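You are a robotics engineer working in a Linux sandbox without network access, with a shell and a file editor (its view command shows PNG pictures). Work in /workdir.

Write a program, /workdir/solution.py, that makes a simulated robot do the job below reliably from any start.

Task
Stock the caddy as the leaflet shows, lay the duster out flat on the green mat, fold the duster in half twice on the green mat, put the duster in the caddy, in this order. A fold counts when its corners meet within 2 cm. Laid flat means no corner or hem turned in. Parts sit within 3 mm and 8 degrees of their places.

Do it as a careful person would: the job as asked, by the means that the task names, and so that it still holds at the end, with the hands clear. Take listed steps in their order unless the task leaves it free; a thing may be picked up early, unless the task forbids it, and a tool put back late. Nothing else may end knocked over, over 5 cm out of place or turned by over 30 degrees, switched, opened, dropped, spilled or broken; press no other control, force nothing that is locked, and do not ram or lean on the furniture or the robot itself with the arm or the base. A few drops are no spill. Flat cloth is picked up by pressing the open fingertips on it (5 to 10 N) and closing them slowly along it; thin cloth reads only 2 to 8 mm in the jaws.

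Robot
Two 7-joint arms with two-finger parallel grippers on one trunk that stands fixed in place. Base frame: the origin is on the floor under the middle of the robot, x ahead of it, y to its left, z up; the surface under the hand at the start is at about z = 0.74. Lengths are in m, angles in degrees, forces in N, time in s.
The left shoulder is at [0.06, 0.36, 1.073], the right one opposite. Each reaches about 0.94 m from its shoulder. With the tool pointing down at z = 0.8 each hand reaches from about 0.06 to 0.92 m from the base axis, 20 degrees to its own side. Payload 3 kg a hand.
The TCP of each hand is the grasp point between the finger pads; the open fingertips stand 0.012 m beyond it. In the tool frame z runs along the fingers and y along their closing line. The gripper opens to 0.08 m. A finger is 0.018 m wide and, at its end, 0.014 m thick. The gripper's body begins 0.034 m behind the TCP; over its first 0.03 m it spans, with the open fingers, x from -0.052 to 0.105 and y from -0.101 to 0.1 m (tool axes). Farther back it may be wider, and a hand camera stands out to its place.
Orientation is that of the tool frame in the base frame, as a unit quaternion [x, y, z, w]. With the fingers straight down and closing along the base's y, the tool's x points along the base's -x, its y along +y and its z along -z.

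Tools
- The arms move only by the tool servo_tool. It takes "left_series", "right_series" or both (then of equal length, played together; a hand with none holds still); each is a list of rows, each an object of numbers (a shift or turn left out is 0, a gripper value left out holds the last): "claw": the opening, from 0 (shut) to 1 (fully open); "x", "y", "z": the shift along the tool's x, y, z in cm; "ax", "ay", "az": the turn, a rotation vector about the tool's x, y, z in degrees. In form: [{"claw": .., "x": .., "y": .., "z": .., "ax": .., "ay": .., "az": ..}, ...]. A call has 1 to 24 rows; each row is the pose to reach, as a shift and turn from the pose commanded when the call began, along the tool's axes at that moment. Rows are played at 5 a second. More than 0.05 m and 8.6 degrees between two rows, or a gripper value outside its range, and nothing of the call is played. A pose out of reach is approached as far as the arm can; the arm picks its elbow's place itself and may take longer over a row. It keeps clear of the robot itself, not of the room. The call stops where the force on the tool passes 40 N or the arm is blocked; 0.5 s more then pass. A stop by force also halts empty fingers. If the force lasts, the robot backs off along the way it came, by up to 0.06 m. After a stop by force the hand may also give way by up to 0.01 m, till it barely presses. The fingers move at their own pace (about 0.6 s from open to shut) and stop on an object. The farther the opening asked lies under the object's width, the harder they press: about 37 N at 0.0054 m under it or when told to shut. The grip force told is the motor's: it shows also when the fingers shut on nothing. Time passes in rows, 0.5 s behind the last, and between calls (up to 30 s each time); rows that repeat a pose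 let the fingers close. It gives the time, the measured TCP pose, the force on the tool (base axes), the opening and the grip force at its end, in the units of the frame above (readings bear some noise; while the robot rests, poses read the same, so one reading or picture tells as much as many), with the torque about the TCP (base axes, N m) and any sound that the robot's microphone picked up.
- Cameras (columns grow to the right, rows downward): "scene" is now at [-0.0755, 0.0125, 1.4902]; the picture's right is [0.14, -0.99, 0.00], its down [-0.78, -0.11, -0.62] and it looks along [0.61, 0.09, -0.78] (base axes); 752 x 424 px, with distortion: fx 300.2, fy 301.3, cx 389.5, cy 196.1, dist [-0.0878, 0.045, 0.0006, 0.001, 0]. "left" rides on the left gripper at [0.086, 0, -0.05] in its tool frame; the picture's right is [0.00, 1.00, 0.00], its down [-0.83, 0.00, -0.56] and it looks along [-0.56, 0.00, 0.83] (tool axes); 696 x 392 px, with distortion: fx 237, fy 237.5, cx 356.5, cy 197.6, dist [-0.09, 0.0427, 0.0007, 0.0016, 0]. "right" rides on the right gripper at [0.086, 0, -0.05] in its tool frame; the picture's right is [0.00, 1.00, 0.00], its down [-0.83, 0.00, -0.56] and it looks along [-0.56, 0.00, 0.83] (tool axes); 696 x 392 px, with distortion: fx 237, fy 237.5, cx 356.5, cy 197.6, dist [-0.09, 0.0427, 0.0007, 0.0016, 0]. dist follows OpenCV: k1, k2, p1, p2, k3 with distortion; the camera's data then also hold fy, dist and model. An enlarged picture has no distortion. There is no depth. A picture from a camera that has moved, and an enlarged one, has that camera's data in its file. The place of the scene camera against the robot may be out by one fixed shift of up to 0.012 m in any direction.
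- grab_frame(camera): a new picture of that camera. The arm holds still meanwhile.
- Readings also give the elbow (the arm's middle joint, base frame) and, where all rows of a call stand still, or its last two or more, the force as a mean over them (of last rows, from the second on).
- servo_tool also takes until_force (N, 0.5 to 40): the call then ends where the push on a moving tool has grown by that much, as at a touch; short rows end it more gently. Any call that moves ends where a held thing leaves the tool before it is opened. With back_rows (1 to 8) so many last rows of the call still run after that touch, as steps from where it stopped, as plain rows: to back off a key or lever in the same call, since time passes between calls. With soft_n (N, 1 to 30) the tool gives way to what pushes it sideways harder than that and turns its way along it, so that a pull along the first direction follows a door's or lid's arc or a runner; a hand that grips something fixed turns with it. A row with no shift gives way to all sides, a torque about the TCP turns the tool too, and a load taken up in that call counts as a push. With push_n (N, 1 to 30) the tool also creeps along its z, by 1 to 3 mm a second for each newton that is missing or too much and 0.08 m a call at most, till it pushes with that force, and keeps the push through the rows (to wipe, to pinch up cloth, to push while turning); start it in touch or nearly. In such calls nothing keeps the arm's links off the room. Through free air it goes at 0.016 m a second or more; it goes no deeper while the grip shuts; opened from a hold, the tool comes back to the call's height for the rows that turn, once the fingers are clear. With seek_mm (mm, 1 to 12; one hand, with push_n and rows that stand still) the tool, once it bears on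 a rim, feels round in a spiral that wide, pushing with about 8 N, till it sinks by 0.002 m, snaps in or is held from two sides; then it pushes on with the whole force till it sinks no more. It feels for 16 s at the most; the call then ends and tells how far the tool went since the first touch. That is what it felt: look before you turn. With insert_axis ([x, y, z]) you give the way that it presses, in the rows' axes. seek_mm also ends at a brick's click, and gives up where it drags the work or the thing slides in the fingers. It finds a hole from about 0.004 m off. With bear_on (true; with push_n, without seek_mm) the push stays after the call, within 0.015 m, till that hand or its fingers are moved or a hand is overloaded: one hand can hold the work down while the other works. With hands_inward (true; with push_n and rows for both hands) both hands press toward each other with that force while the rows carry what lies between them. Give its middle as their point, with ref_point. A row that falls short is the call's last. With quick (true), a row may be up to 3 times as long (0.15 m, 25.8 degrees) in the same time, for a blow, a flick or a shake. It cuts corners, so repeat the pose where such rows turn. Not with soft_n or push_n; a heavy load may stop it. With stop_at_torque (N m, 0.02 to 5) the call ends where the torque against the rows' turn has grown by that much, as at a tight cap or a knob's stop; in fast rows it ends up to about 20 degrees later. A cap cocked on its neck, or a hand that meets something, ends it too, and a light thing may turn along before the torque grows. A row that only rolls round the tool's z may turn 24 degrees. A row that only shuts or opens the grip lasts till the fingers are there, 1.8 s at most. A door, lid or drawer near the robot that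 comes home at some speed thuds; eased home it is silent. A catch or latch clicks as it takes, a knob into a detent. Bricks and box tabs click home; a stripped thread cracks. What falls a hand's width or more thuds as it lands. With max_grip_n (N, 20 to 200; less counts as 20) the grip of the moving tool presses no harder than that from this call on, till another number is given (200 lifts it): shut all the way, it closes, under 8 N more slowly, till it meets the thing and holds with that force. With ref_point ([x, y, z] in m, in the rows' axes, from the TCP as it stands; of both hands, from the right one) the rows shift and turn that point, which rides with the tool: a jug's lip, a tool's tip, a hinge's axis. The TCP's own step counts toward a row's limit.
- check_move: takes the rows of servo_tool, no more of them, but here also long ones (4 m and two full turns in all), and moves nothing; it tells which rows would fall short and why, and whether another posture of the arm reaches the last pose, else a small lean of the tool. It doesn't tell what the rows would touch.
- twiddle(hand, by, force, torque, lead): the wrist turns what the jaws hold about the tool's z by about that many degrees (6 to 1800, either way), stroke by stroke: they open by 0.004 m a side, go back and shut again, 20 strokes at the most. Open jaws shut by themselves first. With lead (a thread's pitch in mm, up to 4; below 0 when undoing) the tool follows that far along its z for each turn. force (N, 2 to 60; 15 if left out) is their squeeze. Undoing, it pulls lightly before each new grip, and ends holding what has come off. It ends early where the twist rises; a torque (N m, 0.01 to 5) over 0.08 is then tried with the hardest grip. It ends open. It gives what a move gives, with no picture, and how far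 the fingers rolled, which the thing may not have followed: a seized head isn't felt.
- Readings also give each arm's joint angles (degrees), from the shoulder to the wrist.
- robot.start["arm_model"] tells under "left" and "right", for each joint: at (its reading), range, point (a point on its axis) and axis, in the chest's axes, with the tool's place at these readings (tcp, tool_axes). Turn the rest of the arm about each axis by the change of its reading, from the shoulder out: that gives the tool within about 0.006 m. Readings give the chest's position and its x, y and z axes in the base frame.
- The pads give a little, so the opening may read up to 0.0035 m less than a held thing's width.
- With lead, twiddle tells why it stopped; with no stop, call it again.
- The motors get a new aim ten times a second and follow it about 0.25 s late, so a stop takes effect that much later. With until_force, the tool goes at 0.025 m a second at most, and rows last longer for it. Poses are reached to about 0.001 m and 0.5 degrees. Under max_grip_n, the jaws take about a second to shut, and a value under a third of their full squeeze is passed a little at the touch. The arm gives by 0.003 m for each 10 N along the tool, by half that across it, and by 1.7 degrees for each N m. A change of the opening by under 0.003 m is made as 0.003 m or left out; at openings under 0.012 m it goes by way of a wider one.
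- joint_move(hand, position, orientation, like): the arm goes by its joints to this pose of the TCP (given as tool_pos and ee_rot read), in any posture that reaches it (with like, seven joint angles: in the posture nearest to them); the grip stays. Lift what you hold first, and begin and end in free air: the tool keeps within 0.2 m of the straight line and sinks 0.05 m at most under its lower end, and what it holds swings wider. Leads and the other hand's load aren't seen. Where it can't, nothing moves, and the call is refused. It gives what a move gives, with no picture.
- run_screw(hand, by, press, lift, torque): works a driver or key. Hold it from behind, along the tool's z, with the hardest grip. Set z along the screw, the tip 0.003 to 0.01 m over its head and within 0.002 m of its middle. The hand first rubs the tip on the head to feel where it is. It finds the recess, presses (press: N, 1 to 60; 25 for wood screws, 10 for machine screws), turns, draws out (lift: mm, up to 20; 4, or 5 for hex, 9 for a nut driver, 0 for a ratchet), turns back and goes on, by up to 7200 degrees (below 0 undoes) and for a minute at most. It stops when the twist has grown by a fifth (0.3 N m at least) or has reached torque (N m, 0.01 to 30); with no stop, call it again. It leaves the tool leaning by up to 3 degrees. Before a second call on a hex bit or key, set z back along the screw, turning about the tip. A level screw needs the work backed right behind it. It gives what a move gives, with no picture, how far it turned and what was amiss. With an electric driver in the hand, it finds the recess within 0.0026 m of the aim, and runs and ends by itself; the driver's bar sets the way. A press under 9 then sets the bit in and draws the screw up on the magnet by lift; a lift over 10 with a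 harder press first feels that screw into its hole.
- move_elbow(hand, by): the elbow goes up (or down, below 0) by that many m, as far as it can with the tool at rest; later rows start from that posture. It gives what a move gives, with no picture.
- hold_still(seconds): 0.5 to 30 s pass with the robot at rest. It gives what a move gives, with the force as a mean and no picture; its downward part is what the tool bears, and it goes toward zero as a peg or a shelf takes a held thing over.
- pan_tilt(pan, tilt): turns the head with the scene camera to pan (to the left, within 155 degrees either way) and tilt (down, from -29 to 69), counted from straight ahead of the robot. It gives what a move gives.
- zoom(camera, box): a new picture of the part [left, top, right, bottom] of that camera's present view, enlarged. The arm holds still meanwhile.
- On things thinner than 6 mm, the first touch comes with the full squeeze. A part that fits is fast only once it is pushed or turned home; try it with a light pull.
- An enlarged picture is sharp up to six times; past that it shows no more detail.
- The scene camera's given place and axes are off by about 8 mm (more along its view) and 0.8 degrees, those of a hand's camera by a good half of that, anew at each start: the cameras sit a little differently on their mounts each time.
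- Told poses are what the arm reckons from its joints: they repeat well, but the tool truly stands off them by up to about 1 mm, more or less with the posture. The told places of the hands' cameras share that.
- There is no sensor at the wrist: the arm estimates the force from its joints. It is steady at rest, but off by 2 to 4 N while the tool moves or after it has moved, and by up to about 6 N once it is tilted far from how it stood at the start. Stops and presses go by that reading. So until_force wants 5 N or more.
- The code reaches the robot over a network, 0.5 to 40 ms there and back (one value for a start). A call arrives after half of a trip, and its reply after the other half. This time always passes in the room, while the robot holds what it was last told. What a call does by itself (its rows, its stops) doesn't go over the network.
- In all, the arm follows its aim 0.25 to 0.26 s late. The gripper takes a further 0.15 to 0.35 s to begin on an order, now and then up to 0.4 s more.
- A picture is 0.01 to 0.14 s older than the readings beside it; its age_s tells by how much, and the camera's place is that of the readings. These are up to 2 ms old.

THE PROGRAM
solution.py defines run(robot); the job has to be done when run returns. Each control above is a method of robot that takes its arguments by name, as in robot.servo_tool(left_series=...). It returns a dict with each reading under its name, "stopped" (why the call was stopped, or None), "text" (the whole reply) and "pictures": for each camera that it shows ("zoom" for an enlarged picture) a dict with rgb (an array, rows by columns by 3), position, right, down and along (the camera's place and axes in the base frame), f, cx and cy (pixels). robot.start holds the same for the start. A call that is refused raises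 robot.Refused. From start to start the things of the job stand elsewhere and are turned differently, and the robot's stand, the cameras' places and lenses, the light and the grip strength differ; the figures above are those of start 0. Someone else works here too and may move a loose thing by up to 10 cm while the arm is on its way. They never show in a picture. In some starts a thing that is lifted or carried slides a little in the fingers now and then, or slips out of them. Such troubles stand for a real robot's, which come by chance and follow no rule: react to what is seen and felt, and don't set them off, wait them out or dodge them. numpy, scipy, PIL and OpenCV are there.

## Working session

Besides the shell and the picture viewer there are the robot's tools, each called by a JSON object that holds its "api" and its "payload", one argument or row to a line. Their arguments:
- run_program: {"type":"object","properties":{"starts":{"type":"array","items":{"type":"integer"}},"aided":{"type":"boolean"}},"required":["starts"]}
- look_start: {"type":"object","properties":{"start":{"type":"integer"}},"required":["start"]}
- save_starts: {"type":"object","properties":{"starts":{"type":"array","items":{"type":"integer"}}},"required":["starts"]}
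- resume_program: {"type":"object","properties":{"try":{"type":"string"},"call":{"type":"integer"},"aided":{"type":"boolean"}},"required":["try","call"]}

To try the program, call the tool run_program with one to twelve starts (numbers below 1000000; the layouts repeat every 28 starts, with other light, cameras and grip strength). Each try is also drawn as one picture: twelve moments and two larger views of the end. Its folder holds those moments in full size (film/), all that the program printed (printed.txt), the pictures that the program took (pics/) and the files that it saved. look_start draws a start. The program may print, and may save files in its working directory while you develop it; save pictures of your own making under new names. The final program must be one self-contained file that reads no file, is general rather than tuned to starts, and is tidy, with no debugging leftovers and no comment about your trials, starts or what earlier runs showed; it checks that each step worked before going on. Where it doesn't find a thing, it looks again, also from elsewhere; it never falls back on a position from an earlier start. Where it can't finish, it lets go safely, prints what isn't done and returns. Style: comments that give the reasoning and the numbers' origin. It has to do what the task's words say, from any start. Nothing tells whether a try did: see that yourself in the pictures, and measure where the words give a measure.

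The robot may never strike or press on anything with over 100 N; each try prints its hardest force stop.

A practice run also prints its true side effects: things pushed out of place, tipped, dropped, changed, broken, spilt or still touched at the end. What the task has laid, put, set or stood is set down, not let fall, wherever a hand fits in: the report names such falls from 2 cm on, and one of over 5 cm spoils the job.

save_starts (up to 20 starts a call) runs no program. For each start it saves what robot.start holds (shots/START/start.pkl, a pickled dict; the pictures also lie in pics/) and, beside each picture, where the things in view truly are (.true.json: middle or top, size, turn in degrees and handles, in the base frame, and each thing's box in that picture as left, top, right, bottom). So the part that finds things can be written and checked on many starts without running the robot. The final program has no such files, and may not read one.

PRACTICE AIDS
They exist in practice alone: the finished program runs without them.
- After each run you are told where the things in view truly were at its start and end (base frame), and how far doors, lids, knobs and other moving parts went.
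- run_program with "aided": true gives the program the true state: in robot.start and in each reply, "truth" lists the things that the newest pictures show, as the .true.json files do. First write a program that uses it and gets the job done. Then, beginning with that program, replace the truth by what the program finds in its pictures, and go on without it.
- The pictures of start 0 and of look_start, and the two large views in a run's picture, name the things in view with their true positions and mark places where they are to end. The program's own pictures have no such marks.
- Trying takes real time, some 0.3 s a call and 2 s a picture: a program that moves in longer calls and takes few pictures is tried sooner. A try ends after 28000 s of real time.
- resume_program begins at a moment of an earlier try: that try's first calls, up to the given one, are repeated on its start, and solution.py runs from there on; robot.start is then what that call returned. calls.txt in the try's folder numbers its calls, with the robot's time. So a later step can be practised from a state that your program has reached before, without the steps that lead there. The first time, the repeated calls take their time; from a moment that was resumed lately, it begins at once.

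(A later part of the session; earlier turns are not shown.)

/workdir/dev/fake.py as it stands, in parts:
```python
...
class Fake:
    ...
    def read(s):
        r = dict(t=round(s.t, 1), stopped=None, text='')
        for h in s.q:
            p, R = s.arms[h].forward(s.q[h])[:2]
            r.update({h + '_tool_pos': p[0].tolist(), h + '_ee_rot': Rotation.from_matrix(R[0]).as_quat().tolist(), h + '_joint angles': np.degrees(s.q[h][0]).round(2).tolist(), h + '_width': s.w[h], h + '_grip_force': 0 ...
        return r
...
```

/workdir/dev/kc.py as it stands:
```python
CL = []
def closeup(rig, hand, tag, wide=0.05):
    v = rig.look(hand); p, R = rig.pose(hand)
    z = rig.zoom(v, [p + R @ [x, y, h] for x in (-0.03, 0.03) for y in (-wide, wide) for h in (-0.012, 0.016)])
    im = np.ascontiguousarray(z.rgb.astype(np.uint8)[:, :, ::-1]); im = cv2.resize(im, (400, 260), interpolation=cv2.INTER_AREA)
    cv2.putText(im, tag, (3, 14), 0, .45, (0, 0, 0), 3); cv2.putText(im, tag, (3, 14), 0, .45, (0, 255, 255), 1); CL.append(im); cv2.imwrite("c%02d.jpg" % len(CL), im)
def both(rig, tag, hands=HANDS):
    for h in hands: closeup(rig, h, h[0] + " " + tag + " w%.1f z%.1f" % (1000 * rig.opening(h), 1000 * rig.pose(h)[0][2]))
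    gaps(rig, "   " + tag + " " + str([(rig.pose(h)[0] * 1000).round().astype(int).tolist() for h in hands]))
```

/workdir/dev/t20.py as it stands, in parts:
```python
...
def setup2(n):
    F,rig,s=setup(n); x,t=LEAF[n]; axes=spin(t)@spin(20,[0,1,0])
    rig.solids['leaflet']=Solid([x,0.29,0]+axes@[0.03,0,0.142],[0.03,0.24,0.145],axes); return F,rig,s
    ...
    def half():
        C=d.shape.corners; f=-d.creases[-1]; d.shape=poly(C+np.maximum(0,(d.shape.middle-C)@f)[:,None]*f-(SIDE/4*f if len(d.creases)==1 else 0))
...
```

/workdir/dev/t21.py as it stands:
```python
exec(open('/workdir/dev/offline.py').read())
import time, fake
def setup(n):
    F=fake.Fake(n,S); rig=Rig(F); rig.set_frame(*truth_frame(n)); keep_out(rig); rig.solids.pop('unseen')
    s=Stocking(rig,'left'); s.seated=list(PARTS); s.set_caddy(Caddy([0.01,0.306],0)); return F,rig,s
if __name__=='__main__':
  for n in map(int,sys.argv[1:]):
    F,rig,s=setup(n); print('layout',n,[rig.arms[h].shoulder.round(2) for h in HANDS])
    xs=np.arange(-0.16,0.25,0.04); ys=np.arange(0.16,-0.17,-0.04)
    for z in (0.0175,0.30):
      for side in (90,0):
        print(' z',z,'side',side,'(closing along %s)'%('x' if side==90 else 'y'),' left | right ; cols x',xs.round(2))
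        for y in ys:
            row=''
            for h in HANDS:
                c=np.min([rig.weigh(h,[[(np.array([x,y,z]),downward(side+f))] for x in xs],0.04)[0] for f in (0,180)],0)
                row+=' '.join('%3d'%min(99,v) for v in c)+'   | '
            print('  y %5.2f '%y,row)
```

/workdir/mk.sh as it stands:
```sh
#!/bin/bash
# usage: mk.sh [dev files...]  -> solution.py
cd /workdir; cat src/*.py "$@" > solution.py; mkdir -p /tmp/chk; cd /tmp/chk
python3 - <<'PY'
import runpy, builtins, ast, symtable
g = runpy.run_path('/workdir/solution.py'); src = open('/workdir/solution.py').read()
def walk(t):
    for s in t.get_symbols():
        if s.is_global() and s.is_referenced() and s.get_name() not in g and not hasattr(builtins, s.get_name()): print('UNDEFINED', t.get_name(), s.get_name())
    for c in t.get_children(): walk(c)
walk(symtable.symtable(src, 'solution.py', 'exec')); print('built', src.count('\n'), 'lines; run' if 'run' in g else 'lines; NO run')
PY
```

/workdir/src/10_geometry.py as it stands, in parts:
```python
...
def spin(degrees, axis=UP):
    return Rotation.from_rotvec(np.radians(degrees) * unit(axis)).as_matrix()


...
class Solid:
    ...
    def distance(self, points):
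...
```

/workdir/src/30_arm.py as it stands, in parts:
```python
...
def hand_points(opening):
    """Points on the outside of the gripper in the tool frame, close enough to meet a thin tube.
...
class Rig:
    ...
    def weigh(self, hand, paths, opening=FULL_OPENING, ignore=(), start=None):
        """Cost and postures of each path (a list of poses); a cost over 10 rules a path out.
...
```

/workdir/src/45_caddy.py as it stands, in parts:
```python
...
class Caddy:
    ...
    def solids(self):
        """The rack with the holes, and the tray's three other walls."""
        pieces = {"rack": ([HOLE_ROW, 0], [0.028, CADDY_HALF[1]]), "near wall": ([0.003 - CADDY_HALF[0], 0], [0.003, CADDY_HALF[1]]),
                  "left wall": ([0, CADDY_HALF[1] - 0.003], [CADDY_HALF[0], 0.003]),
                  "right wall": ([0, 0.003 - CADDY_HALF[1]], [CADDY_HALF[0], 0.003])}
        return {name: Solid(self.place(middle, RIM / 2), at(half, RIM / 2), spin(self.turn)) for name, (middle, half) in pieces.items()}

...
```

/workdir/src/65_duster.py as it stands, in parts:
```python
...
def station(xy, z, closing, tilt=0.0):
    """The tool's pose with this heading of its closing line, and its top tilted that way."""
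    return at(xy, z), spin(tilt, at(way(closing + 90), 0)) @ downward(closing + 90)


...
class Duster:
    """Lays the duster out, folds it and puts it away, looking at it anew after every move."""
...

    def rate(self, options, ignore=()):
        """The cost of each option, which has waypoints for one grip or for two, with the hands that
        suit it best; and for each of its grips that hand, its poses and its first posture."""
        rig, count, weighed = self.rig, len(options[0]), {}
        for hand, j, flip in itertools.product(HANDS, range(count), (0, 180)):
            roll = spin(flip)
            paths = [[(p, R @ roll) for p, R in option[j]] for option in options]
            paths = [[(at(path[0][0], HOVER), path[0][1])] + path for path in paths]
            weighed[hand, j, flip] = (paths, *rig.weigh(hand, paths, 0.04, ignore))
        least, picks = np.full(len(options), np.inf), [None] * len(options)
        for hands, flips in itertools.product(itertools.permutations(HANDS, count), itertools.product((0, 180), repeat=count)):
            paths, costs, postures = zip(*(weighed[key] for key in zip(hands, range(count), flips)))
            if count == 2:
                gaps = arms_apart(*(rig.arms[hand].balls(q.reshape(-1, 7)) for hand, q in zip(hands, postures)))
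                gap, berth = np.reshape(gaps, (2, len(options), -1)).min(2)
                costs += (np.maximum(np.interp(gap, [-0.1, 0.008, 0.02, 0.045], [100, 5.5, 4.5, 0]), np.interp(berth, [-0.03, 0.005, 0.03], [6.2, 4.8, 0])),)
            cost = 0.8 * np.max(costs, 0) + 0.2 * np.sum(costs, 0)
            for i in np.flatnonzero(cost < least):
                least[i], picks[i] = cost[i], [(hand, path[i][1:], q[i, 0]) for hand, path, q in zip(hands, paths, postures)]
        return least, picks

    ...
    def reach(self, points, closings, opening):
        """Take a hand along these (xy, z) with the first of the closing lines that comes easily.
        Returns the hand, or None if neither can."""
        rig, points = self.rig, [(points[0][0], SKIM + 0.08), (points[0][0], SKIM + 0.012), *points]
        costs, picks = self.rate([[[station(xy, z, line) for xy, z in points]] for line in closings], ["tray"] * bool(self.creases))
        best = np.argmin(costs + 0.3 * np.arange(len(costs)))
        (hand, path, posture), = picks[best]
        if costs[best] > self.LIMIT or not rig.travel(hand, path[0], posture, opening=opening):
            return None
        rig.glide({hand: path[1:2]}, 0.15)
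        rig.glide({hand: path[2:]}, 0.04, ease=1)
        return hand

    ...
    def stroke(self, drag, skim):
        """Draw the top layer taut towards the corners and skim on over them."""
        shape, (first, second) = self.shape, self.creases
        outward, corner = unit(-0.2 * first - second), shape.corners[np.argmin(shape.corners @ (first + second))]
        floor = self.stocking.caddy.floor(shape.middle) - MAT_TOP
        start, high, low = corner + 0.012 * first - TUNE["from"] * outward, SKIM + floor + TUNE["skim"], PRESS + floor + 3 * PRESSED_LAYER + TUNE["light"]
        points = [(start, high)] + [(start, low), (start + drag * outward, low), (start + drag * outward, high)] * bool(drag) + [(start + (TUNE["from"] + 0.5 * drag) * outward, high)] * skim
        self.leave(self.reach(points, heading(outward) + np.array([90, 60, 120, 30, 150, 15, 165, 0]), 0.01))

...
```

```bash
cd /workdir; cat > /tmp/q.py <<'E'
import sys; sys.argv=['x']
exec(open('/workdir/dev/t20.py').read())
F,rig,s=setup2(2); d=Duster(rig,s)
for k,v in rig.solids.items(): print(k,v.centre.round(3),v.half.round(3))
for line in (0,90):
  for xy in ([0.012,0.32],[0.02,0.24]):
    p,R=station(xy,0.0275,line)
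    for flip in (0,180):
        P=p+hand_points(0.04)@(R@spin(flip)).T
        print(line,xy,flip,{k:round(v.distance(P).min(),3) for k,v in rig.solids.items() if v.distance(P).min()<0.025})
E
python3 /tmp/q.py
```

```text
wall [0.535 0.    0.75 ] [0.065 1.5   0.75 ]
chassis [ 0.288 -0.862  0.025] [0.182 0.638 0.025]
valves [ 0.28  -0.895  0.08 ] [0.19  0.605 0.08 ]
transformer [ 0.325 -0.865  0.065] [0.145 0.635 0.065]
right leaflet [ 0.38  -0.85   0.138] [0.09  0.65  0.138]
left bench [0.135 1.03  0.025] [0.335 0.47  0.025]
left leaflet [0.36  1.03  0.138] [0.11  0.47  0.138]
leaflet [0.312 0.283 0.123] [0.03  0.24  0.145]
rack [0.11  0.306 0.015] [0.028 0.105 0.015]
near wall [-0.115  0.306  0.015] [0.003 0.105 0.015]
left wall [0.01  0.408 0.015] [0.128 0.003 0.015]
right wall [0.01  0.204 0.015] [0.128 0.003 0.015]
('guitar polish bottle', 0) [0.11  0.388 0.042] [0.016 0.016 0.036]
('guitar polish bottle', 1) [0.11  0.388 0.087] [0.01  0.01  0.009]
('fret oil bottle', 0) [0.11  0.347 0.035] [0.013 0.013 0.029]
('fret oil bottle', 1) [0.11  0.347 0.072] [0.008 0.008 0.008]
('string wax stick', 0) [0.11  0.312 0.04 ] [0.009 0.009 0.034]
('soundhole humidifier', 0) [0.11  0.281 0.043] [0.01  0.01  0.037]
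('brass slide', 0) [0.11  0.246 0.036] [0.012 0.012 0.03 ]
('graphite tube', 0) [0.11  0.214 0.027] [0.008 0.008 0.021]
('graphite tube', 1) [0.11  0.214 0.054] [0.005 0.005 0.006]
tray [0.01  0.306 0.015] [0.128 0.105 0.015]
0 [0.012, 0.32] 0 {('guitar polish bottle', 0): np.float64(0.02), ('fret oil bottle', 0): np.float64(-0.003), ('fret oil bottle', 1): np.float64(0.003), ('string wax stick', 0): np.float64(-0.006), ('soundhole humidifier', 0): np.float64(-0.003), 'tray': np.float64(-0.014)}
0 [0.012, 0.32] 180 {('guitar polish bottle', 0): np.float64(0.02), ('fret oil bottle', 0): np.float64(-0.003), ('fret oil bottle', 1): np.float64(0.003), ('string wax stick', 0): np.float64(-0.006), ('soundhole humidifier', 0): np.float64(-0.003), 'tray': np.float64(-0.014)}
0 [0.02, 0.24] 0 {'rack': np.float64(0.024), 'right wall': np.float64(0.024), ('soundhole humidifier', 0): np.float64(-0.002), ('brass slide', 0): np.float64(-0.004), ('graphite tube', 0): np.float64(0.013), ('graphite tube', 1): np.float64(0.002), 'tray': np.float64(-0.014)}
0 [0.02, 0.24] 180 {'rack': np.float64(0.024), 'right wall': np.float64(0.024), ('soundhole humidifier', 0): np.float64(-0.002), ('brass slide', 0): np.float64(-0.004), ('graphite tube', 0): np.float64(0.013), ('graphite tube', 1): np.float64(0.002), 'tray': np.float64(-0.014)}
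90 [0.012, 0.32] 0 {'tray': np.float64(-0.014)}
90 [0.012, 0.32] 180 {('fret oil bottle', 0): np.float64(-0.003), ('fret oil bottle', 1): np.float64(0.003), ('string wax stick', 0): np.float64(-0.004), ('soundhole humidifier', 0): np.float64(0.005), 'tray': np.float64(-0.014)}
90 [0.02, 0.24] 0 {'right wall': np.float64(-0.001), 'tray': np.float64(-0.014)}
90 [0.02, 0.24] 180 {'right wall': np.float64(-0.001), ('soundhole humidifier', 0): np.float64(0.006), ('brass slide', 0): np.float64(-0.004), ('graphite tube', 0): np.float64(0.013), ('graphite tube', 1): np.float64(0.002), 'tray': np.float64(-0.014)}
```

```bash
cd /workdir; python3 - <<'E'
p='src/65_duster.py'; s=open(p).read()
s=s.replace("def rate(self, options, ignore=()):","def rate(self, options, ignore=(), opening=0.04):").replace("rig.weigh(hand, paths, 0.04, ignore))","rig.weigh(hand, paths, opening, ignore))")
s=s.replace('["tray"] * bool(self.creases))','["tray"] * bool(self.creases), opening)').replace("165, 0]), 0.01))","165, 0]), 0.004))")
open(p,'w').write(s)
E
./mk.sh dev/dbg.py dev/k0.py dev/kc.py dev/k9.py; python3 dev/t20.py 2 4 2>&1 | cut -c1-200 | grep -A1 stow
```

```text
UNDEFINED top side
UNDEFINED top x
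UNDEFINED top y
built 2222 lines; run
   reach left   stow [0.8]
   stow [17.6 13.9 17.6 14.3  1.2  1.2  1.   1.1]
   reach left  t 378.69999999998976 []
--
   reach right   stow [0.8]
   stow [17.6 13.9 17.6 14.3  1.2  1.2  1.   1.1]
   reach right  t 363.29999999999046 [(238.0, 'right', 0.008), (238.2, 'right', 0.018), (238.4, 'right', 0.026), (238.6, 'right', 0.029)]
```

{"api": "run_program", "payload": {
  "starts": [0,1,2,4,5,7,9,11,14,15,20,23],
  "aided": true
}}

```text
start 0: the program ran to its end; ended at 936 s after 407 calls; force stops 3, the hardest at 40 N; side effects: none; picture: runs/075_start0/film.png
truly, at the start (base frame, m): graphite tube middle [0.495, 0.454, 0.767], turned -4.0 degrees; brass slide middle [0.368, 0.49, 0.77], turned 4.0 degrees; fret oil bottle middle [0.646, 0.491, 0.777], turned -171.0 degrees; string wax stick middle [0.29, 0.421, 0.774], turned -73.0 degrees; guitar polish bottle middle [0.616, 0.416, 0.785], turned 46.0 degrees; soundhole humidifier middle [0.541, 0.492, 0.777], turned 73.0 degrees; duster middle [0.69, -0.06, 0.756], its own corners [[0.599, -0.012, 0.75], [0.599, -0.071, 0.744], [0.789, -0.057, 0.741], [0.726, 0.032, 0.745]], 31% lying open; green mat top [0.437, 0.017, 0.742], turned 90.0 degrees; caddy top [0.422, 0.323, 0.746], turned 90.0 degrees; burnt valve middle [0.585, -0.322, 0.829], turned -90.0 degrees; thumb nut middle [0.585, -0.36, 0.886], turned -90.0 degrees; retainer bar middle [0.585, -0.36, 0.874], turned -90.0 degrees; pickup cover middle [0.417, 0.668, 0.751], turned -90.0 degrees; amplifier chassis middle [0.62, -0.36, 0.815], turned -90.0 degrees; burnt valve middle [0.585, -0.398, 0.829], turned -90.0 degrees; black coil middle [0.389, 0.968, 0.746], turned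 -90.0 degrees
truly, at the end (base frame, m): graphite tube middle [0.495, 0.454, 0.767], turned -4.0 degrees; brass slide middle [0.368, 0.49, 0.77], turned 4.0 degrees; fret oil bottle middle [0.646, 0.491, 0.777], turned -171.0 degrees; string wax stick middle [0.29, 0.421, 0.774], turned -73.0 degrees; guitar polish bottle middle [0.616, 0.416, 0.785], turned 46.0 degrees; soundhole humidifier middle [0.541, 0.492, 0.777], turned 73.0 degrees; duster middle [0.411, 0.325, 0.751], its own corners [[0.471, 0.27, 0.749], [0.467, 0.263, 0.75], [0.473, 0.271, 0.758], [0.459, 0.272, 0.752]], 25% lying open; green mat top [0.437, 0.017, 0.742], turned 90.0 degrees; caddy top [0.422, 0.323, 0.746], turned 90.0 degrees; small pickup ring middle [0.487, -0.85, 0.757], turned 0.0 degrees; caddy middle [0.447, 0.323, 0.755], turned -90.0 degrees; parts board middle [0.567, -0.85, 0.749], turned -90.0 degrees; scrap tray middle [0.487, -0.635, 0.756], turned -90.0 degrees; pickup cover middle [0.417, 0.668, 0.751], turned -90.0 degrees

start 1: the program ran to its end; ended at 1145 s after 473 calls; force stops 1, the hardest at 40 N; side effects: none; picture: runs/075_start1/film.png
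truly, at the start (base frame, m): graphite tube middle [0.34, 0.468, 0.767], turned 81.0 degrees; brass slide middle [0.287, 0.4, 0.77], turned -102.0 degrees; fret oil bottle middle [0.529, 0.477, 0.777], turned -50.0 degrees; string wax stick middle [0.43, 0.481, 0.774], turned 30.0 degrees; guitar polish bottle middle [0.617, 0.39, 0.785], turned 44.0 degrees; soundhole humidifier middle [0.582, 0.494, 0.777], turned -107.0 degrees; duster middle [0.75, -0.026, 0.756], its own corners [[0.706, 0.028, 0.741], [0.672, -0.032, 0.746], [0.851, -0.085, 0.741], [0.789, 0.06, 0.743]], 31% lying open; green mat top [0.437, 0.017, 0.742], turned 90.0 degrees; caddy top [0.422, 0.323, 0.746], turned 90.0 degrees; caddy middle [0.447, 0.323, 0.755], turned -90.0 degrees; pickup cover middle [0.417, 0.668, 0.751], turned -90.0 degrees; pole piece middle [0.547, 0.644, 0.76], turned -90.0 degrees; pole piece middle [0.547, 0.677, 0.76], turned -90.0 degrees; pole piece middle [0.597, 0.644, 0.76], turned -90.0 degrees; burnt valve middle [0.585, -0.322, 0.829], turned -90.0 degrees; pole piece middle [0.547, 0.71, 0.76], turned -90.0 degrees
truly, at the end (base frame, m): graphite tube middle [0.34, 0.468, 0.767], turned 81.0 degrees; brass slide middle [0.287, 0.4, 0.77], turned -102.0 degrees; fret oil bottle middle [0.529, 0.477, 0.777], turned -50.0 degrees; string wax stick middle [0.43, 0.481, 0.774], turned 30.0 degrees; guitar polish bottle middle [0.617, 0.39, 0.785], turned 44.0 degrees; soundhole humidifier middle [0.582, 0.494, 0.777], turned -107.0 degrees; duster middle [0.405, 0.313, 0.751], its own corners [[0.355, 0.256, 0.747], [0.342, 0.258, 0.758], [0.33, 0.256, 0.759], [0.38, 0.269, 0.752]], 27% lying open; green mat top [0.437, 0.017, 0.742], turned 90.0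 degrees; caddy top [0.422, 0.323, 0.746], turned 90.0 degrees; black coil middle [0.389, 0.968, 0.746], turned -90.0 degrees; cream coil middle [0.445, 0.968, 0.746], turned -90.0 degrees; bar magnet middle [0.524, 0.936, 0.758], turned -90.0 degrees; caddy middle [0.447, 0.323, 0.755], turned -90.0 degrees; maple spacer middle [0.579, 0.818, 0.758], turned -90.0 degrees; base plate middle [0.589, 0.936, 0.762], turned -90.0 degrees; pole piece middle [0.547, 0.743, 0.76], turned -90.0 degrees

start 2: the program ran to its end; ended at 943 s after 383 calls; force stops 2, the hardest at 40 N; side effects: none; picture: runs/075_start2/film.png
truly, at the start (base frame, m): graphite tube middle [0.292, 0.54, 0.767], turned -44.0 degrees; brass slide middle [0.341, 0.575, 0.77], turned 46.0 degrees; fret oil bottle middle [0.555, 0.57, 0.777], turned -100.0 degrees; string wax stick middle [0.615, 0.42, 0.774], turned 86.0 degrees; guitar polish bottle middle [0.491, 0.599, 0.785], turned -91.0 degrees; soundhole humidifier middle [0.656, 0.535, 0.777], turned -101.0 degrees; duster middle [0.748, 0.074, 0.76], its own corners [[0.673, 0.127, 0.741], [0.677, 0.07, 0.744], [0.845, 0.007, 0.741], [0.813, 0.14, 0.743]], 29% lying open; green mat top [0.437, 0.117, 0.742], turned 90.0 degrees; caddy top [0.422, 0.423, 0.746], turned 90.0 degrees; caddy middle [0.447, 0.423, 0.755], turned -90.0 degrees; pickup cover middle [0.417, 0.768, 0.751], turned -90.0 degrees; pole piece middle [0.547, 0.744, 0.76], turned -90.0 degrees; pole piece middle [0.597, 0.744, 0.76], turned -90.0 degrees; pole piece middle [0.547, 0.777, 0.76], turned -90.0 degrees; burnt valve middle [0.585, -0.222, 0.829], turned -90.0 degrees; thumb nut middle [0.585, -0.26, 0.886], turned -90.0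 degrees
truly, at the end (base frame, m): graphite tube middle [0.292, 0.54, 0.767], turned -44.0 degrees; brass slide middle [0.341, 0.575, 0.77], turned 46.0 degrees; fret oil bottle middle [0.555, 0.57, 0.777], turned -100.0 degrees; string wax stick middle [0.615, 0.42, 0.774], turned 86.0 degrees; guitar polish bottle middle [0.491, 0.599, 0.785], turned -91.0 degrees; soundhole humidifier middle [0.656, 0.535, 0.777], turned -101.0 degrees; duster middle [0.406, 0.417, 0.75], its own corners [[0.352, 0.346, 0.762], [0.351, 0.365, 0.751], [0.348, 0.356, 0.752], [0.351, 0.358, 0.747]], 26% lying open; green mat top [0.437, 0.117, 0.742], turned 90.0 degrees; caddy top [0.422, 0.423, 0.746], turned 90.0 degrees; caddy middle [0.447, 0.423, 0.755], turned -90.0 degrees; small pickup ring middle [0.487, -0.75, 0.757], turned 0.0 degrees; parts board middle [0.567, -0.75, 0.749], turned -90.0 degrees; pickup cover middle [0.417, 0.768, 0.751], turned -90.0 degrees

start 4: the program ran to its end; ended at 1339 s after 492 calls; force stops 1, the hardest at 40 N; side effects: none; picture: runs/075_start4/film.png
truly, at the start (base frame, m): graphite tube middle [0.631, 0.032, 0.767], turned -47.0 degrees; brass slide middle [0.606, -0.001, 0.77], turned -146.0 degrees; fret oil bottle middle [0.832, -0.066, 0.777], turned 44.0 degrees; string wax stick middle [0.717, 0.066, 0.774], turned -88.0 degrees; guitar polish bottle middle [0.793, 0.003, 0.785], turned 98.0 degrees; soundhole humidifier middle [0.817, -0.27, 0.777], turned 14.0 degrees; duster middle [0.606, -0.615, 0.755], its own corners [[0.597, -0.523, 0.741], [0.53, -0.555, 0.751], [0.644, -0.711, 0.741], [0.686, -0.566, 0.743]], 35% lying open; green mat top [0.462, -0.368, 0.742], turned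 45.0 degrees; caddy top [0.668, -0.141, 0.746], turned 45.0 degrees; caddy middle [0.686, -0.158, 0.755], turned -135.0 degrees; pickup cover middle [0.909, 0.107, 0.751], turned -135.0 degrees; burnt valve middle [0.327, -0.712, 0.829], turned -135.0 degrees; thumb nut middle [0.301, -0.739, 0.886], turned -135.0 degrees; retainer bar middle [0.3, -0.739, 0.874], turned -135.0 degrees; pole piece middle [0.984, -0.002, 0.76], turned -135.0 degrees; pole piece middle [1.007, 0.021, 0.76], turned -135.0 degrees
truly, at the end (base frame, m): graphite tube middle [0.631, 0.032, 0.767], turned -47.0 degrees; brass slide middle [0.606, -0.001, 0.77], turned -146.0 degrees; fret oil bottle middle [0.832, -0.066, 0.777], turned 44.0 degrees; string wax stick middle [0.717, 0.066, 0.774], turned -88.0 degrees; guitar polish bottle middle [0.793, 0.003, 0.785], turned 98.0 degrees; soundhole humidifier middle [0.817, -0.27, 0.777], turned 14.0 degrees; duster middle [0.445, -0.405, 0.746], its own corners [[0.57, -0.526, 0.741], [0.493, -0.335, 0.749], [0.272, -0.374, 0.75], [0.489, -0.311, 0.752]], 55% lying open; green mat top [0.462, -0.368, 0.742], turned 45.0 degrees; caddy top [0.668, -0.141, 0.746], turned 45.0 degrees; caddy middle [0.686, -0.158, 0.755], turned -135.0 degrees
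the duster won't lie flat

start 5: the program ran to its end; ended at 2548 s after 976 calls; force stops 10, the hardest at 40 N; side effects: none; picture: runs/075_start5/film.png
truly, at the start (base frame, m): graphite tube middle [0.637, 0.48, 0.767], turned -71.0 degrees; brass slide middle [0.49, 0.474, 0.77], turned -140.0 degrees; fret oil bottle middle [0.626, 0.355, 0.777], turned 111.0 degrees; string wax stick middle [0.275, 0.37, 0.774], turned 50.0 degrees; guitar polish bottle middle [0.411, 0.468, 0.785], turned -171.0 degrees; soundhole humidifier middle [0.637, 0.427, 0.777], turned -179.0 degrees; duster middle [0.684, -0.017, 0.754], its own corners [[0.626, 0.032, 0.741], [0.588, -0.039, 0.751], [0.789, -0.014, 0.741], [0.694, 0.076, 0.743]], 34% lying open; green mat top [0.437, 0.017, 0.742], turned 90.0 degrees; caddy top [0.422, 0.323, 0.746], turned 90.0 degrees; pickup cover middle [0.417, 0.668, 0.751], turned -90.0 degrees; black coil middle [0.389, 0.968, 0.746], turned -90.0 degrees; pole piece middle [0.547, 0.743, 0.76], turned -90.0 degrees; pole piece middle [0.547, 0.71, 0.76], turned -90.0 degrees; pole piece middle [0.547, 0.677, 0.76], turned -90.0 degrees; leaflet middle [0.793, 0.302, 0.873], turned -90.0 degrees; pole piece middle [0.547, 0.644, 0.76], turned -90.0 degrees
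truly, at the end (base frame, m): graphite tube middle [0.637, 0.48, 0.767], turned -71.0 degrees; brass slide middle [0.49, 0.474, 0.77], turned -140.0 degrees; fret oil bottle middle [0.626, 0.355, 0.777], turned 111.0 degrees; string wax stick middle [0.275, 0.37, 0.774], turned 50.0 degrees; guitar polish bottle middle [0.411, 0.468, 0.785], turned -171.0 degrees; soundhole humidifier middle [0.637, 0.427, 0.777], turned -179.0 degrees; duster middle [0.443, 0.014, 0.745], its own corners [[0.593, 0.102, 0.743], [0.514, -0.127, 0.745], [0.301, -0.065, 0.756], [0.353, 0.166, 0.743]], 90% lying open; green mat top [0.437, 0.017, 0.742], turned 90.0 degrees; caddy top [0.422, 0.323, 0.746], turned 90.0 degrees; black coil middle [0.389, 0.968, 0.746], turned -90.0 degrees; cream coil middle [0.445, 0.968, 0.746], turned -90.0 degrees; bar magnet middle [0.524, 0.936, 0.758], turned -90.0 degrees; maple spacer middle [0.579, 0.818, 0.758], turned -90.0 degrees; base plate middle [0.589, 0.936, 0.762], turned -90.0 degrees; pole piece middle [0.547, 0.743, 0.76], turned -90.0 degrees; pickup parts board middle [0.567, 0.818, 0.747], turned -90.0 degrees
the duster won't lie flat

start 7: the program ran to its end; ended at 717 s after 291 calls; force stops 0; side effects: none; picture: runs/075_start7/film.png
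truly, at the start (base frame, m): graphite tube middle [0.416, 0.451, 0.767], turned 87.0 degrees; brass slide middle [0.343, 0.46, 0.77], turned 114.0 degrees; fret oil bottle middle [0.488, 0.495, 0.777], turned -86.0 degrees; string wax stick middle [0.54, 0.474, 0.774], turned 119.0 degrees; guitar polish bottle middle [0.399, 0.494, 0.785], turned -89.0 degrees; soundhole humidifier middle [0.616, 0.476, 0.777], turned -87.0 degrees; duster middle [0.778, -0.019, 0.756], its own corners [[0.716, 0.052, 0.743], [0.693, -0.016, 0.745], [0.875, -0.045, 0.741], [0.8, 0.076, 0.742]], 33% lying open; green mat top [0.487, 0.017, 0.742], turned 90.0 degrees; caddy top [0.472, 0.323, 0.746], turned 90.0 degrees; pickup cover middle [0.467, 0.668, 0.751], turned -90.0 degrees; pole piece middle [0.597, 0.644, 0.76], turned -90.0 degrees; pole piece middle [0.597, 0.677, 0.76], turned -90.0 degrees; caddy middle [0.497, 0.323, 0.755], turned -90.0 degrees; pole piece middle [0.647, 0.644, 0.76], turned -90.0 degrees; pole piece middle [0.597, 0.71, 0.76], turned -90.0 degrees; pole piece middle [0.647, 0.677, 0.76], turned -90.0 degrees
truly, at the end (base frame, m): graphite tube middle [0.416, 0.451, 0.767], turned 87.0 degrees; brass slide middle [0.343, 0.46, 0.77], turned 114.0 degrees; fret oil bottle middle [0.488, 0.495, 0.777], turned -86.0 degrees; string wax stick middle [0.54, 0.474, 0.774], turned 119.0 degrees; guitar polish bottle middle [0.399, 0.494, 0.785], turned -89.0 degrees; soundhole humidifier middle [0.616, 0.476, 0.777], turned -87.0 degrees; duster middle [0.51, 0.018, 0.745], its own corners [[0.532, -0.118, 0.743], [0.536, -0.114, 0.75], [0.595, 0.123, 0.763], [0.597, 0.121, 0.745]], 50% lying open; green mat top [0.487, 0.017, 0.742], turned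 90.0 degrees; caddy top [0.472, 0.323, 0.746], turned 90.0 degrees; small pickup ring middle [0.537, -0.85, 0.757], turned 0.0 degrees; parts board middle [0.617, -0.85, 0.749], turned -90.0 degrees; scrap tray middle [0.537, -0.635, 0.756], turned -90.0 degrees
no fold

start 9: the program ran to its end; ended at 1193 s after 472 calls; force stops 1, the hardest at 40 N; side effects: none; picture: runs/075_start9/film.png
truly, at the start (base frame, m): graphite tube middle [0.325, 0.472, 0.767], turned -47.0 degrees; brass slide middle [0.285, 0.327, 0.77], turned 140.0 degrees; fret oil bottle middle [0.392, 0.514, 0.777], turned -164.0 degrees; string wax stick middle [0.55, 0.465, 0.774], turned -121.0 degrees; guitar polish bottle middle [0.605, 0.498, 0.785], turned -97.0 degrees; soundhole humidifier middle [0.627, 0.339, 0.777], turned -127.0 degrees; duster middle [0.694, 0.008, 0.755], its own corners [[0.612, 0.078, 0.755], [0.611, 0.015, 0.746], [0.778, -0.025, 0.741], [0.695, 0.099, 0.749]], 33% lying open; green mat top [0.437, 0.017, 0.742], turned 90.0 degrees; caddy top [0.422, 0.323, 0.746], turned 90.0 degrees; caddy middle [0.447, 0.323, 0.755], turned -90.0 degrees; pole piece middle [0.547, 0.644, 0.76], turned -90.0 degrees; pole piece middle [0.597, 0.644, 0.76], turned -90.0 degrees; pickup cover middle [0.417, 0.668, 0.751], turned -90.0 degrees; pole piece middle [0.547, 0.677, 0.76], turned -90.0 degrees; pole piece middle [0.597, 0.677, 0.76], turned -90.0 degrees; pole piece middle [0.547, 0.71, 0.76], turned -90.0 degrees
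truly, at the end (base frame, m): graphite tube middle [0.325, 0.472, 0.767], turned -47.0 degrees; brass slide middle [0.285, 0.327, 0.77], turned 140.0 degrees; fret oil bottle middle [0.392, 0.514, 0.777], turned -164.0 degrees; string wax stick middle [0.55, 0.465, 0.774], turned -121.0 degrees; guitar polish bottle middle [0.605, 0.498, 0.785], turned -97.0 degrees; soundhole humidifier middle [0.627, 0.339, 0.777], turned -127.0 degrees; duster middle [0.41, 0.325, 0.751], its own corners [[0.466, 0.264, 0.752], [0.471, 0.27, 0.749], [0.459, 0.257, 0.76], [0.466, 0.269, 0.752]], 25% lying open; green mat top [0.437, 0.017, 0.742], turned 90.0 degrees; caddy top [0.422, 0.323, 0.746], turned 90.0 degrees; small pickup ring middle [0.487, -0.85, 0.757], turned 0.0 degrees; caddy middle [0.447, 0.323, 0.755], turned -90.0 degrees; parts board middle [0.567, -0.85, 0.749], turned -90.0 degrees; scrap tray middle [0.487, -0.635, 0.756], turned -90.0 degrees; pickup cover middle [0.417, 0.668, 0.751], turned -90.0 degrees; pole piece middle [0.547, 0.644, 0.76], turned -90.0 degrees

start 11: the program ran to its end; ended at 567 s after 252 calls; force stops 1, the hardest at 40 N; side effects: none; picture: runs/075_start11/film.png
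truly, at the start (base frame, m): graphite tube middle [0.457, 0.592, 0.767], turned 80.0 degrees; brass slide middle [0.348, 0.562, 0.77], turned -138.0 degrees; fret oil bottle middle [0.286, 0.496, 0.777], turned 31.0 degrees; string wax stick middle [0.522, 0.576, 0.774], turned 78.0 degrees; guitar polish bottle middle [0.612, 0.502, 0.785], turned 2.0 degrees; soundhole humidifier middle [0.592, 0.591, 0.777], turned 84.0 degrees; duster middle [0.734, 0.07, 0.756], its own corners [[0.685, 0.096, 0.741], [0.635, 0.05, 0.753], [0.829, 0.048, 0.743], [0.755, 0.165, 0.742]], 34% lying open; green mat top [0.437, 0.117, 0.742], turned 90.0 degrees; caddy top [0.422, 0.423, 0.746], turned 90.0 degrees; caddy middle [0.447, 0.423, 0.755], turned -90.0 degrees; burnt valve middle [0.585, -0.222, 0.829], turned -90.0 degrees; thumb nut middle [0.585, -0.26, 0.886], turned -90.0 degrees; retainer bar middle [0.585, -0.26, 0.874], turned -90.0 degrees; pickup cover middle [0.417, 0.768, 0.751], turned -90.0 degrees; pole piece middle [0.547, 0.744, 0.76], turned -90.0 degrees; burnt valve middle [0.585, -0.298, 0.829], turned -90.0 degrees
truly, at the end (base frame, m): graphite tube middle [0.457, 0.592, 0.767], turned 80.0 degrees; brass slide middle [0.348, 0.562, 0.77], turned -138.0 degrees; fret oil bottle middle [0.286, 0.496, 0.777], turned 31.0 degrees; string wax stick middle [0.522, 0.576, 0.774], turned 78.0 degrees; guitar polish bottle middle [0.612, 0.502, 0.785], turned 2.0 degrees; soundhole humidifier middle [0.592, 0.591, 0.777], turned 84.0 degrees; duster middle [0.405, 0.425, 0.75], its own corners [[0.341, 0.365, 0.753], [0.343, 0.37, 0.751], [0.343, 0.369, 0.747], [0.355, 0.364, 0.762]], 25% lying open; green mat top [0.437, 0.117, 0.742], turned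 90.0 degrees; caddy top [0.422, 0.423, 0.746], turned 90.0 degrees; caddy middle [0.447, 0.423, 0.755], turned -90.0 degrees; small pickup ring middle [0.487, -0.75, 0.757], turned 0.0 degrees; parts board middle [0.567, -0.75, 0.749], turned -90.0 degrees

start 14: the program ran to its end; ended at 535 s after 232 calls; force stops 0; side effects: none; picture: runs/075_start14/film.png
truly, at the start (base frame, m): graphite tube middle [0.66, 0.592, 0.767], turned -173.0 degrees; brass slide middle [0.458, 0.623, 0.77], turned -165.0 degrees; fret oil bottle middle [0.521, 0.616, 0.777], turned 9.0 degrees; string wax stick middle [0.66, 0.635, 0.774], turned -116.0 degrees; guitar polish bottle middle [0.664, 0.446, 0.785], turned -166.0 degrees; soundhole humidifier middle [0.707, 0.603, 0.777], turned 29.0 degrees; duster middle [0.775, 0.093, 0.754], its own corners [[0.725, 0.155, 0.741], [0.673, 0.104, 0.752], [0.881, 0.059, 0.741], [0.804, 0.184, 0.742]], 36% lying open; green mat top [0.487, 0.167, 0.742], turned 90.0 degrees; caddy top [0.472, 0.473, 0.746], turned 90.0 degrees; thumb nut middle [0.635, -0.21, 0.886], turned -90.0 degrees; burnt valve middle [0.635, -0.172, 0.829], turned -90.0 degrees; retainer bar middle [0.635, -0.21, 0.874], turned -90.0 degrees; burnt valve middle [0.635, -0.248, 0.829], turned -90.0 degrees; pickup cover middle [0.467, 0.818, 0.751], turned -90.0 degrees; amplifier chassis middle [0.67, -0.21, 0.815], turned -90.0 degrees
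truly, at the end (base frame, m): graphite tube middle [0.66, 0.592, 0.767], turned -173.0 degrees; brass slide middle [0.458, 0.623, 0.77], turned -165.0 degrees; fret oil bottle middle [0.521, 0.616, 0.777], turned 9.0 degrees; string wax stick middle [0.66, 0.635, 0.774], turned -116.0 degrees; guitar polish bottle middle [0.664, 0.446, 0.785], turned -166.0 degrees; soundhole humidifier middle [0.707, 0.603, 0.777], turned 29.0 degrees; duster middle [0.457, 0.475, 0.75], its own corners [[0.514, 0.409, 0.767], [0.515, 0.415, 0.756], [0.516, 0.422, 0.749], [0.514, 0.42, 0.747]], 26% lying open; green mat top [0.487, 0.167, 0.742], turned 90.0 degrees; caddy top [0.472, 0.473, 0.746], turned 90.0 degrees; caddy middle [0.497, 0.473, 0.755], turned -90.0 degrees; small pickup ring middle [0.537, -0.7, 0.757], turned 0.0 degrees; leaflet middle [0.841, 0.46, 0.873], turned -90.0 degrees; parts board middle [0.617, -0.7, 0.749], turned -90.0 degrees

start 15: the program ran to its end; ended at 466 s after 209 calls; force stops 0; side effects: none; picture: runs/075_start15/film.png
truly, at the start (base frame, m): graphite tube middle [0.338, 0.555, 0.767], turned -62.0 degrees; brass slide middle [0.554, 0.639, 0.77], turned 101.0 degrees; fret oil bottle middle [0.416, 0.612, 0.777], turned -14.0 degrees; string wax stick middle [0.702, 0.552, 0.774], turned 74.0 degrees; guitar polish bottle middle [0.604, 0.636, 0.785], turned 71.0 degrees; soundhole humidifier middle [0.68, 0.453, 0.777], turned 178.0 degrees; duster middle [0.795, 0.123, 0.756], its own corners [[0.753, 0.192, 0.741], [0.712, 0.139, 0.75], [0.892, 0.085, 0.741], [0.846, 0.201, 0.744]], 30% lying open; green mat top [0.487, 0.167, 0.742], turned 90.0 degrees; caddy top [0.472, 0.473, 0.746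], turned 90.0 degrees; caddy middle [0.497, 0.473, 0.755], turned -90.0 degrees; pickup cover middle [0.467, 0.818, 0.751], turned -90.0 degrees; pole piece middle [0.597, 0.794, 0.76], turned -90.0 degrees; thumb nut middle [0.635, -0.21, 0.886], turned -90.0 degrees; burnt valve middle [0.635, -0.172, 0.829], turned -90.0 degrees; retainer bar middle [0.635, -0.21, 0.874], turned -90.0 degrees; pole piece middle [0.597, 0.827, 0.76], turned -90.0 degrees
truly, at the end (base frame, m): graphite tube middle [0.338, 0.555, 0.767], turned -62.0 degrees; brass slide middle [0.554, 0.639, 0.77], turned 101.0 degrees; fret oil bottle middle [0.416, 0.612, 0.777], turned -14.0 degrees; string wax stick middle [0.702, 0.552, 0.774], turned 74.0 degrees; guitar polish bottle middle [0.604, 0.636, 0.785], turned 71.0 degrees; soundhole humidifier middle [0.68, 0.453, 0.777], turned 178.0 degrees; duster middle [0.457, 0.474, 0.751], its own corners [[0.398, 0.409, 0.749], [0.399, 0.411, 0.747], [0.399, 0.416, 0.747], [0.407, 0.415, 0.747]], 25% lying open; green mat top [0.487, 0.167, 0.742], turned 90.0 degrees; caddy top [0.472, 0.473, 0.746], turned 90.0 degrees; caddy middle [0.497, 0.473, 0.755], turned -90.0 degrees; small pickup ring middle [0.537, -0.7, 0.757], turned 0.0 degrees; pickup cover middle [0.467, 0.818, 0.751], turned -90.0 degrees; parts board middle [0.617, -0.7, 0.749], turned -90.0 degrees

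start 20: the program ran to its end; ended at 873 s after 364 calls; force stops 2, the hardest at 40 N; side effects: none; picture: runs/075_start20/film.png
truly, at the start (base frame, m): graphite tube middle [0.635, 0.532, 0.767], turned 176.0 degrees; brass slide middle [0.371, 0.584, 0.77], turned 89.0 degrees; fret oil bottle middle [0.437, 0.58, 0.777], turned -27.0 degrees; string wax stick middle [0.308, 0.571, 0.774], turned 111.0 degrees; guitar polish bottle middle [0.531, 0.57, 0.785], turned 85.0 degrees; soundhole humidifier middle [0.644, 0.583, 0.777], turned 3.0 degrees; duster middle [0.72, 0.078, 0.755], its own corners [[0.651, 0.129, 0.744], [0.623, 0.054, 0.747], [0.816, 0.08, 0.742], [0.71, 0.166, 0.743]], 33% lying open; green mat top [0.437, 0.117, 0.742], turned 90.0 degrees; caddy top [0.422, 0.423, 0.746], turned 90.0 degrees; caddy middle [0.447, 0.423, 0.755], turned -90.0 degrees; pole piece middle [0.547, 0.744, 0.76], turned -90.0 degrees; pickup cover middle [0.417, 0.768, 0.751], turned -90.0 degrees; burnt valve middle [0.585, -0.222, 0.829], turned -90.0 degrees; pole piece middle [0.597, 0.744, 0.76], turned -90.0 degrees; pole piece middle [0.547, 0.777, 0.76], turned -90.0 degrees; thumb nut middle [0.585, -0.26, 0.886], turned -90.0 degrees
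truly, at the end (base frame, m): graphite tube middle [0.635, 0.532, 0.767], turned 176.0 degrees; brass slide middle [0.371, 0.584, 0.77], turned 89.0 degrees; fret oil bottle middle [0.437, 0.58, 0.777], turned -27.0 degrees; string wax stick middle [0.308, 0.571, 0.774], turned 111.0 degrees; guitar polish bottle middle [0.531, 0.57, 0.785], turned 85.0 degrees; soundhole humidifier middle [0.644, 0.583, 0.777], turned 3.0 degrees; duster middle [0.408, 0.434, 0.752], its own corners [[0.476, 0.384, 0.747], [0.453, 0.356, 0.747], [0.468, 0.387, 0.747], [0.469, 0.389, 0.747]], 26% lying open; green mat top [0.437, 0.117, 0.742], turned 90.0 degrees; caddy top [0.422, 0.423, 0.746], turned 90.0 degrees; caddy middle [0.447, 0.423, 0.755], turned -90.0 degrees; small pickup ring middle [0.487, -0.75, 0.757], turned 0.0 degrees; parts board middle [0.567, -0.75, 0.749], turned -90.0 degrees

start 23: the program ran to its end; ended at 670 s after 283 calls; force stops 1, the hardest at 40 N; side effects: none; picture: runs/075_start23/film.png
truly, at the start (base frame, m): graphite tube middle [0.289, 0.598, 0.767], turned -177.0 degrees; brass slide middle [0.329, 0.693, 0.77], turned 158.0 degrees; fret oil bottle middle [0.489, 0.727, 0.777], turned 28.0 degrees; string wax stick middle [0.622, 0.563, 0.774], turned -96.0 degrees; guitar polish bottle middle [0.629, 0.677, 0.785], turned -176.0 degrees; soundhole humidifier middle [0.606, 0.618, 0.777], turned -70.0 degrees; duster middle [0.696, 0.164, 0.755], its own corners [[0.643, 0.24, 0.741], [0.604, 0.177, 0.747], [0.795, 0.106, 0.741], [0.738, 0.237, 0.742]], 29% lying open; green mat top [0.437, 0.217, 0.742], turned 90.0 degrees; caddy top [0.422, 0.523, 0.746], turned 90.0 degrees; thumb nut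 middle [0.585, -0.16, 0.886], turned -90.0 degrees; retainer bar middle [0.585, -0.16, 0.874], turned -90.0 degrees; burnt valve middle [0.585, -0.122, 0.829], turned -90.0 degrees; burnt valve middle [0.585, -0.198, 0.829], turned -90.0 degrees; amplifier chassis middle [0.62, -0.16, 0.815], turned -90.0 degrees; pickup cover middle [0.417, 0.868, 0.751], turned -90.0 degrees
truly, at the end (base frame, m): graphite tube middle [0.289, 0.598, 0.767], turned -177.0 degrees; brass slide middle [0.329, 0.693, 0.77], turned 158.0 degrees; fret oil bottle middle [0.489, 0.727, 0.777], turned 28.0 degrees; string wax stick middle [0.622, 0.563, 0.774], turned -96.0 degrees; guitar polish bottle middle [0.629, 0.677, 0.785], turned -176.0 degrees; soundhole humidifier middle [0.606, 0.618, 0.777], turned -70.0 degrees; duster middle [0.408, 0.532, 0.751], its own corners [[0.468, 0.472, 0.753], [0.469, 0.484, 0.747], [0.467, 0.481, 0.747], [0.459, 0.457, 0.761]], 26% lying open; green mat top [0.437, 0.217, 0.742], turned 90.0 degrees; caddy top [0.422, 0.523, 0.746], turned 90.0 degrees; caddy middle [0.447, 0.523, 0.755], turned -90.0 degrees; small pickup ring middle [0.487, -0.65, 0.757], turned 0.0 degrees; leaflet middle [0.784, 0.498, 0.873], turned -90.0 degrees; parts board middle [0.567, -0.65, 0.749], turned -90.0 degrees
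```

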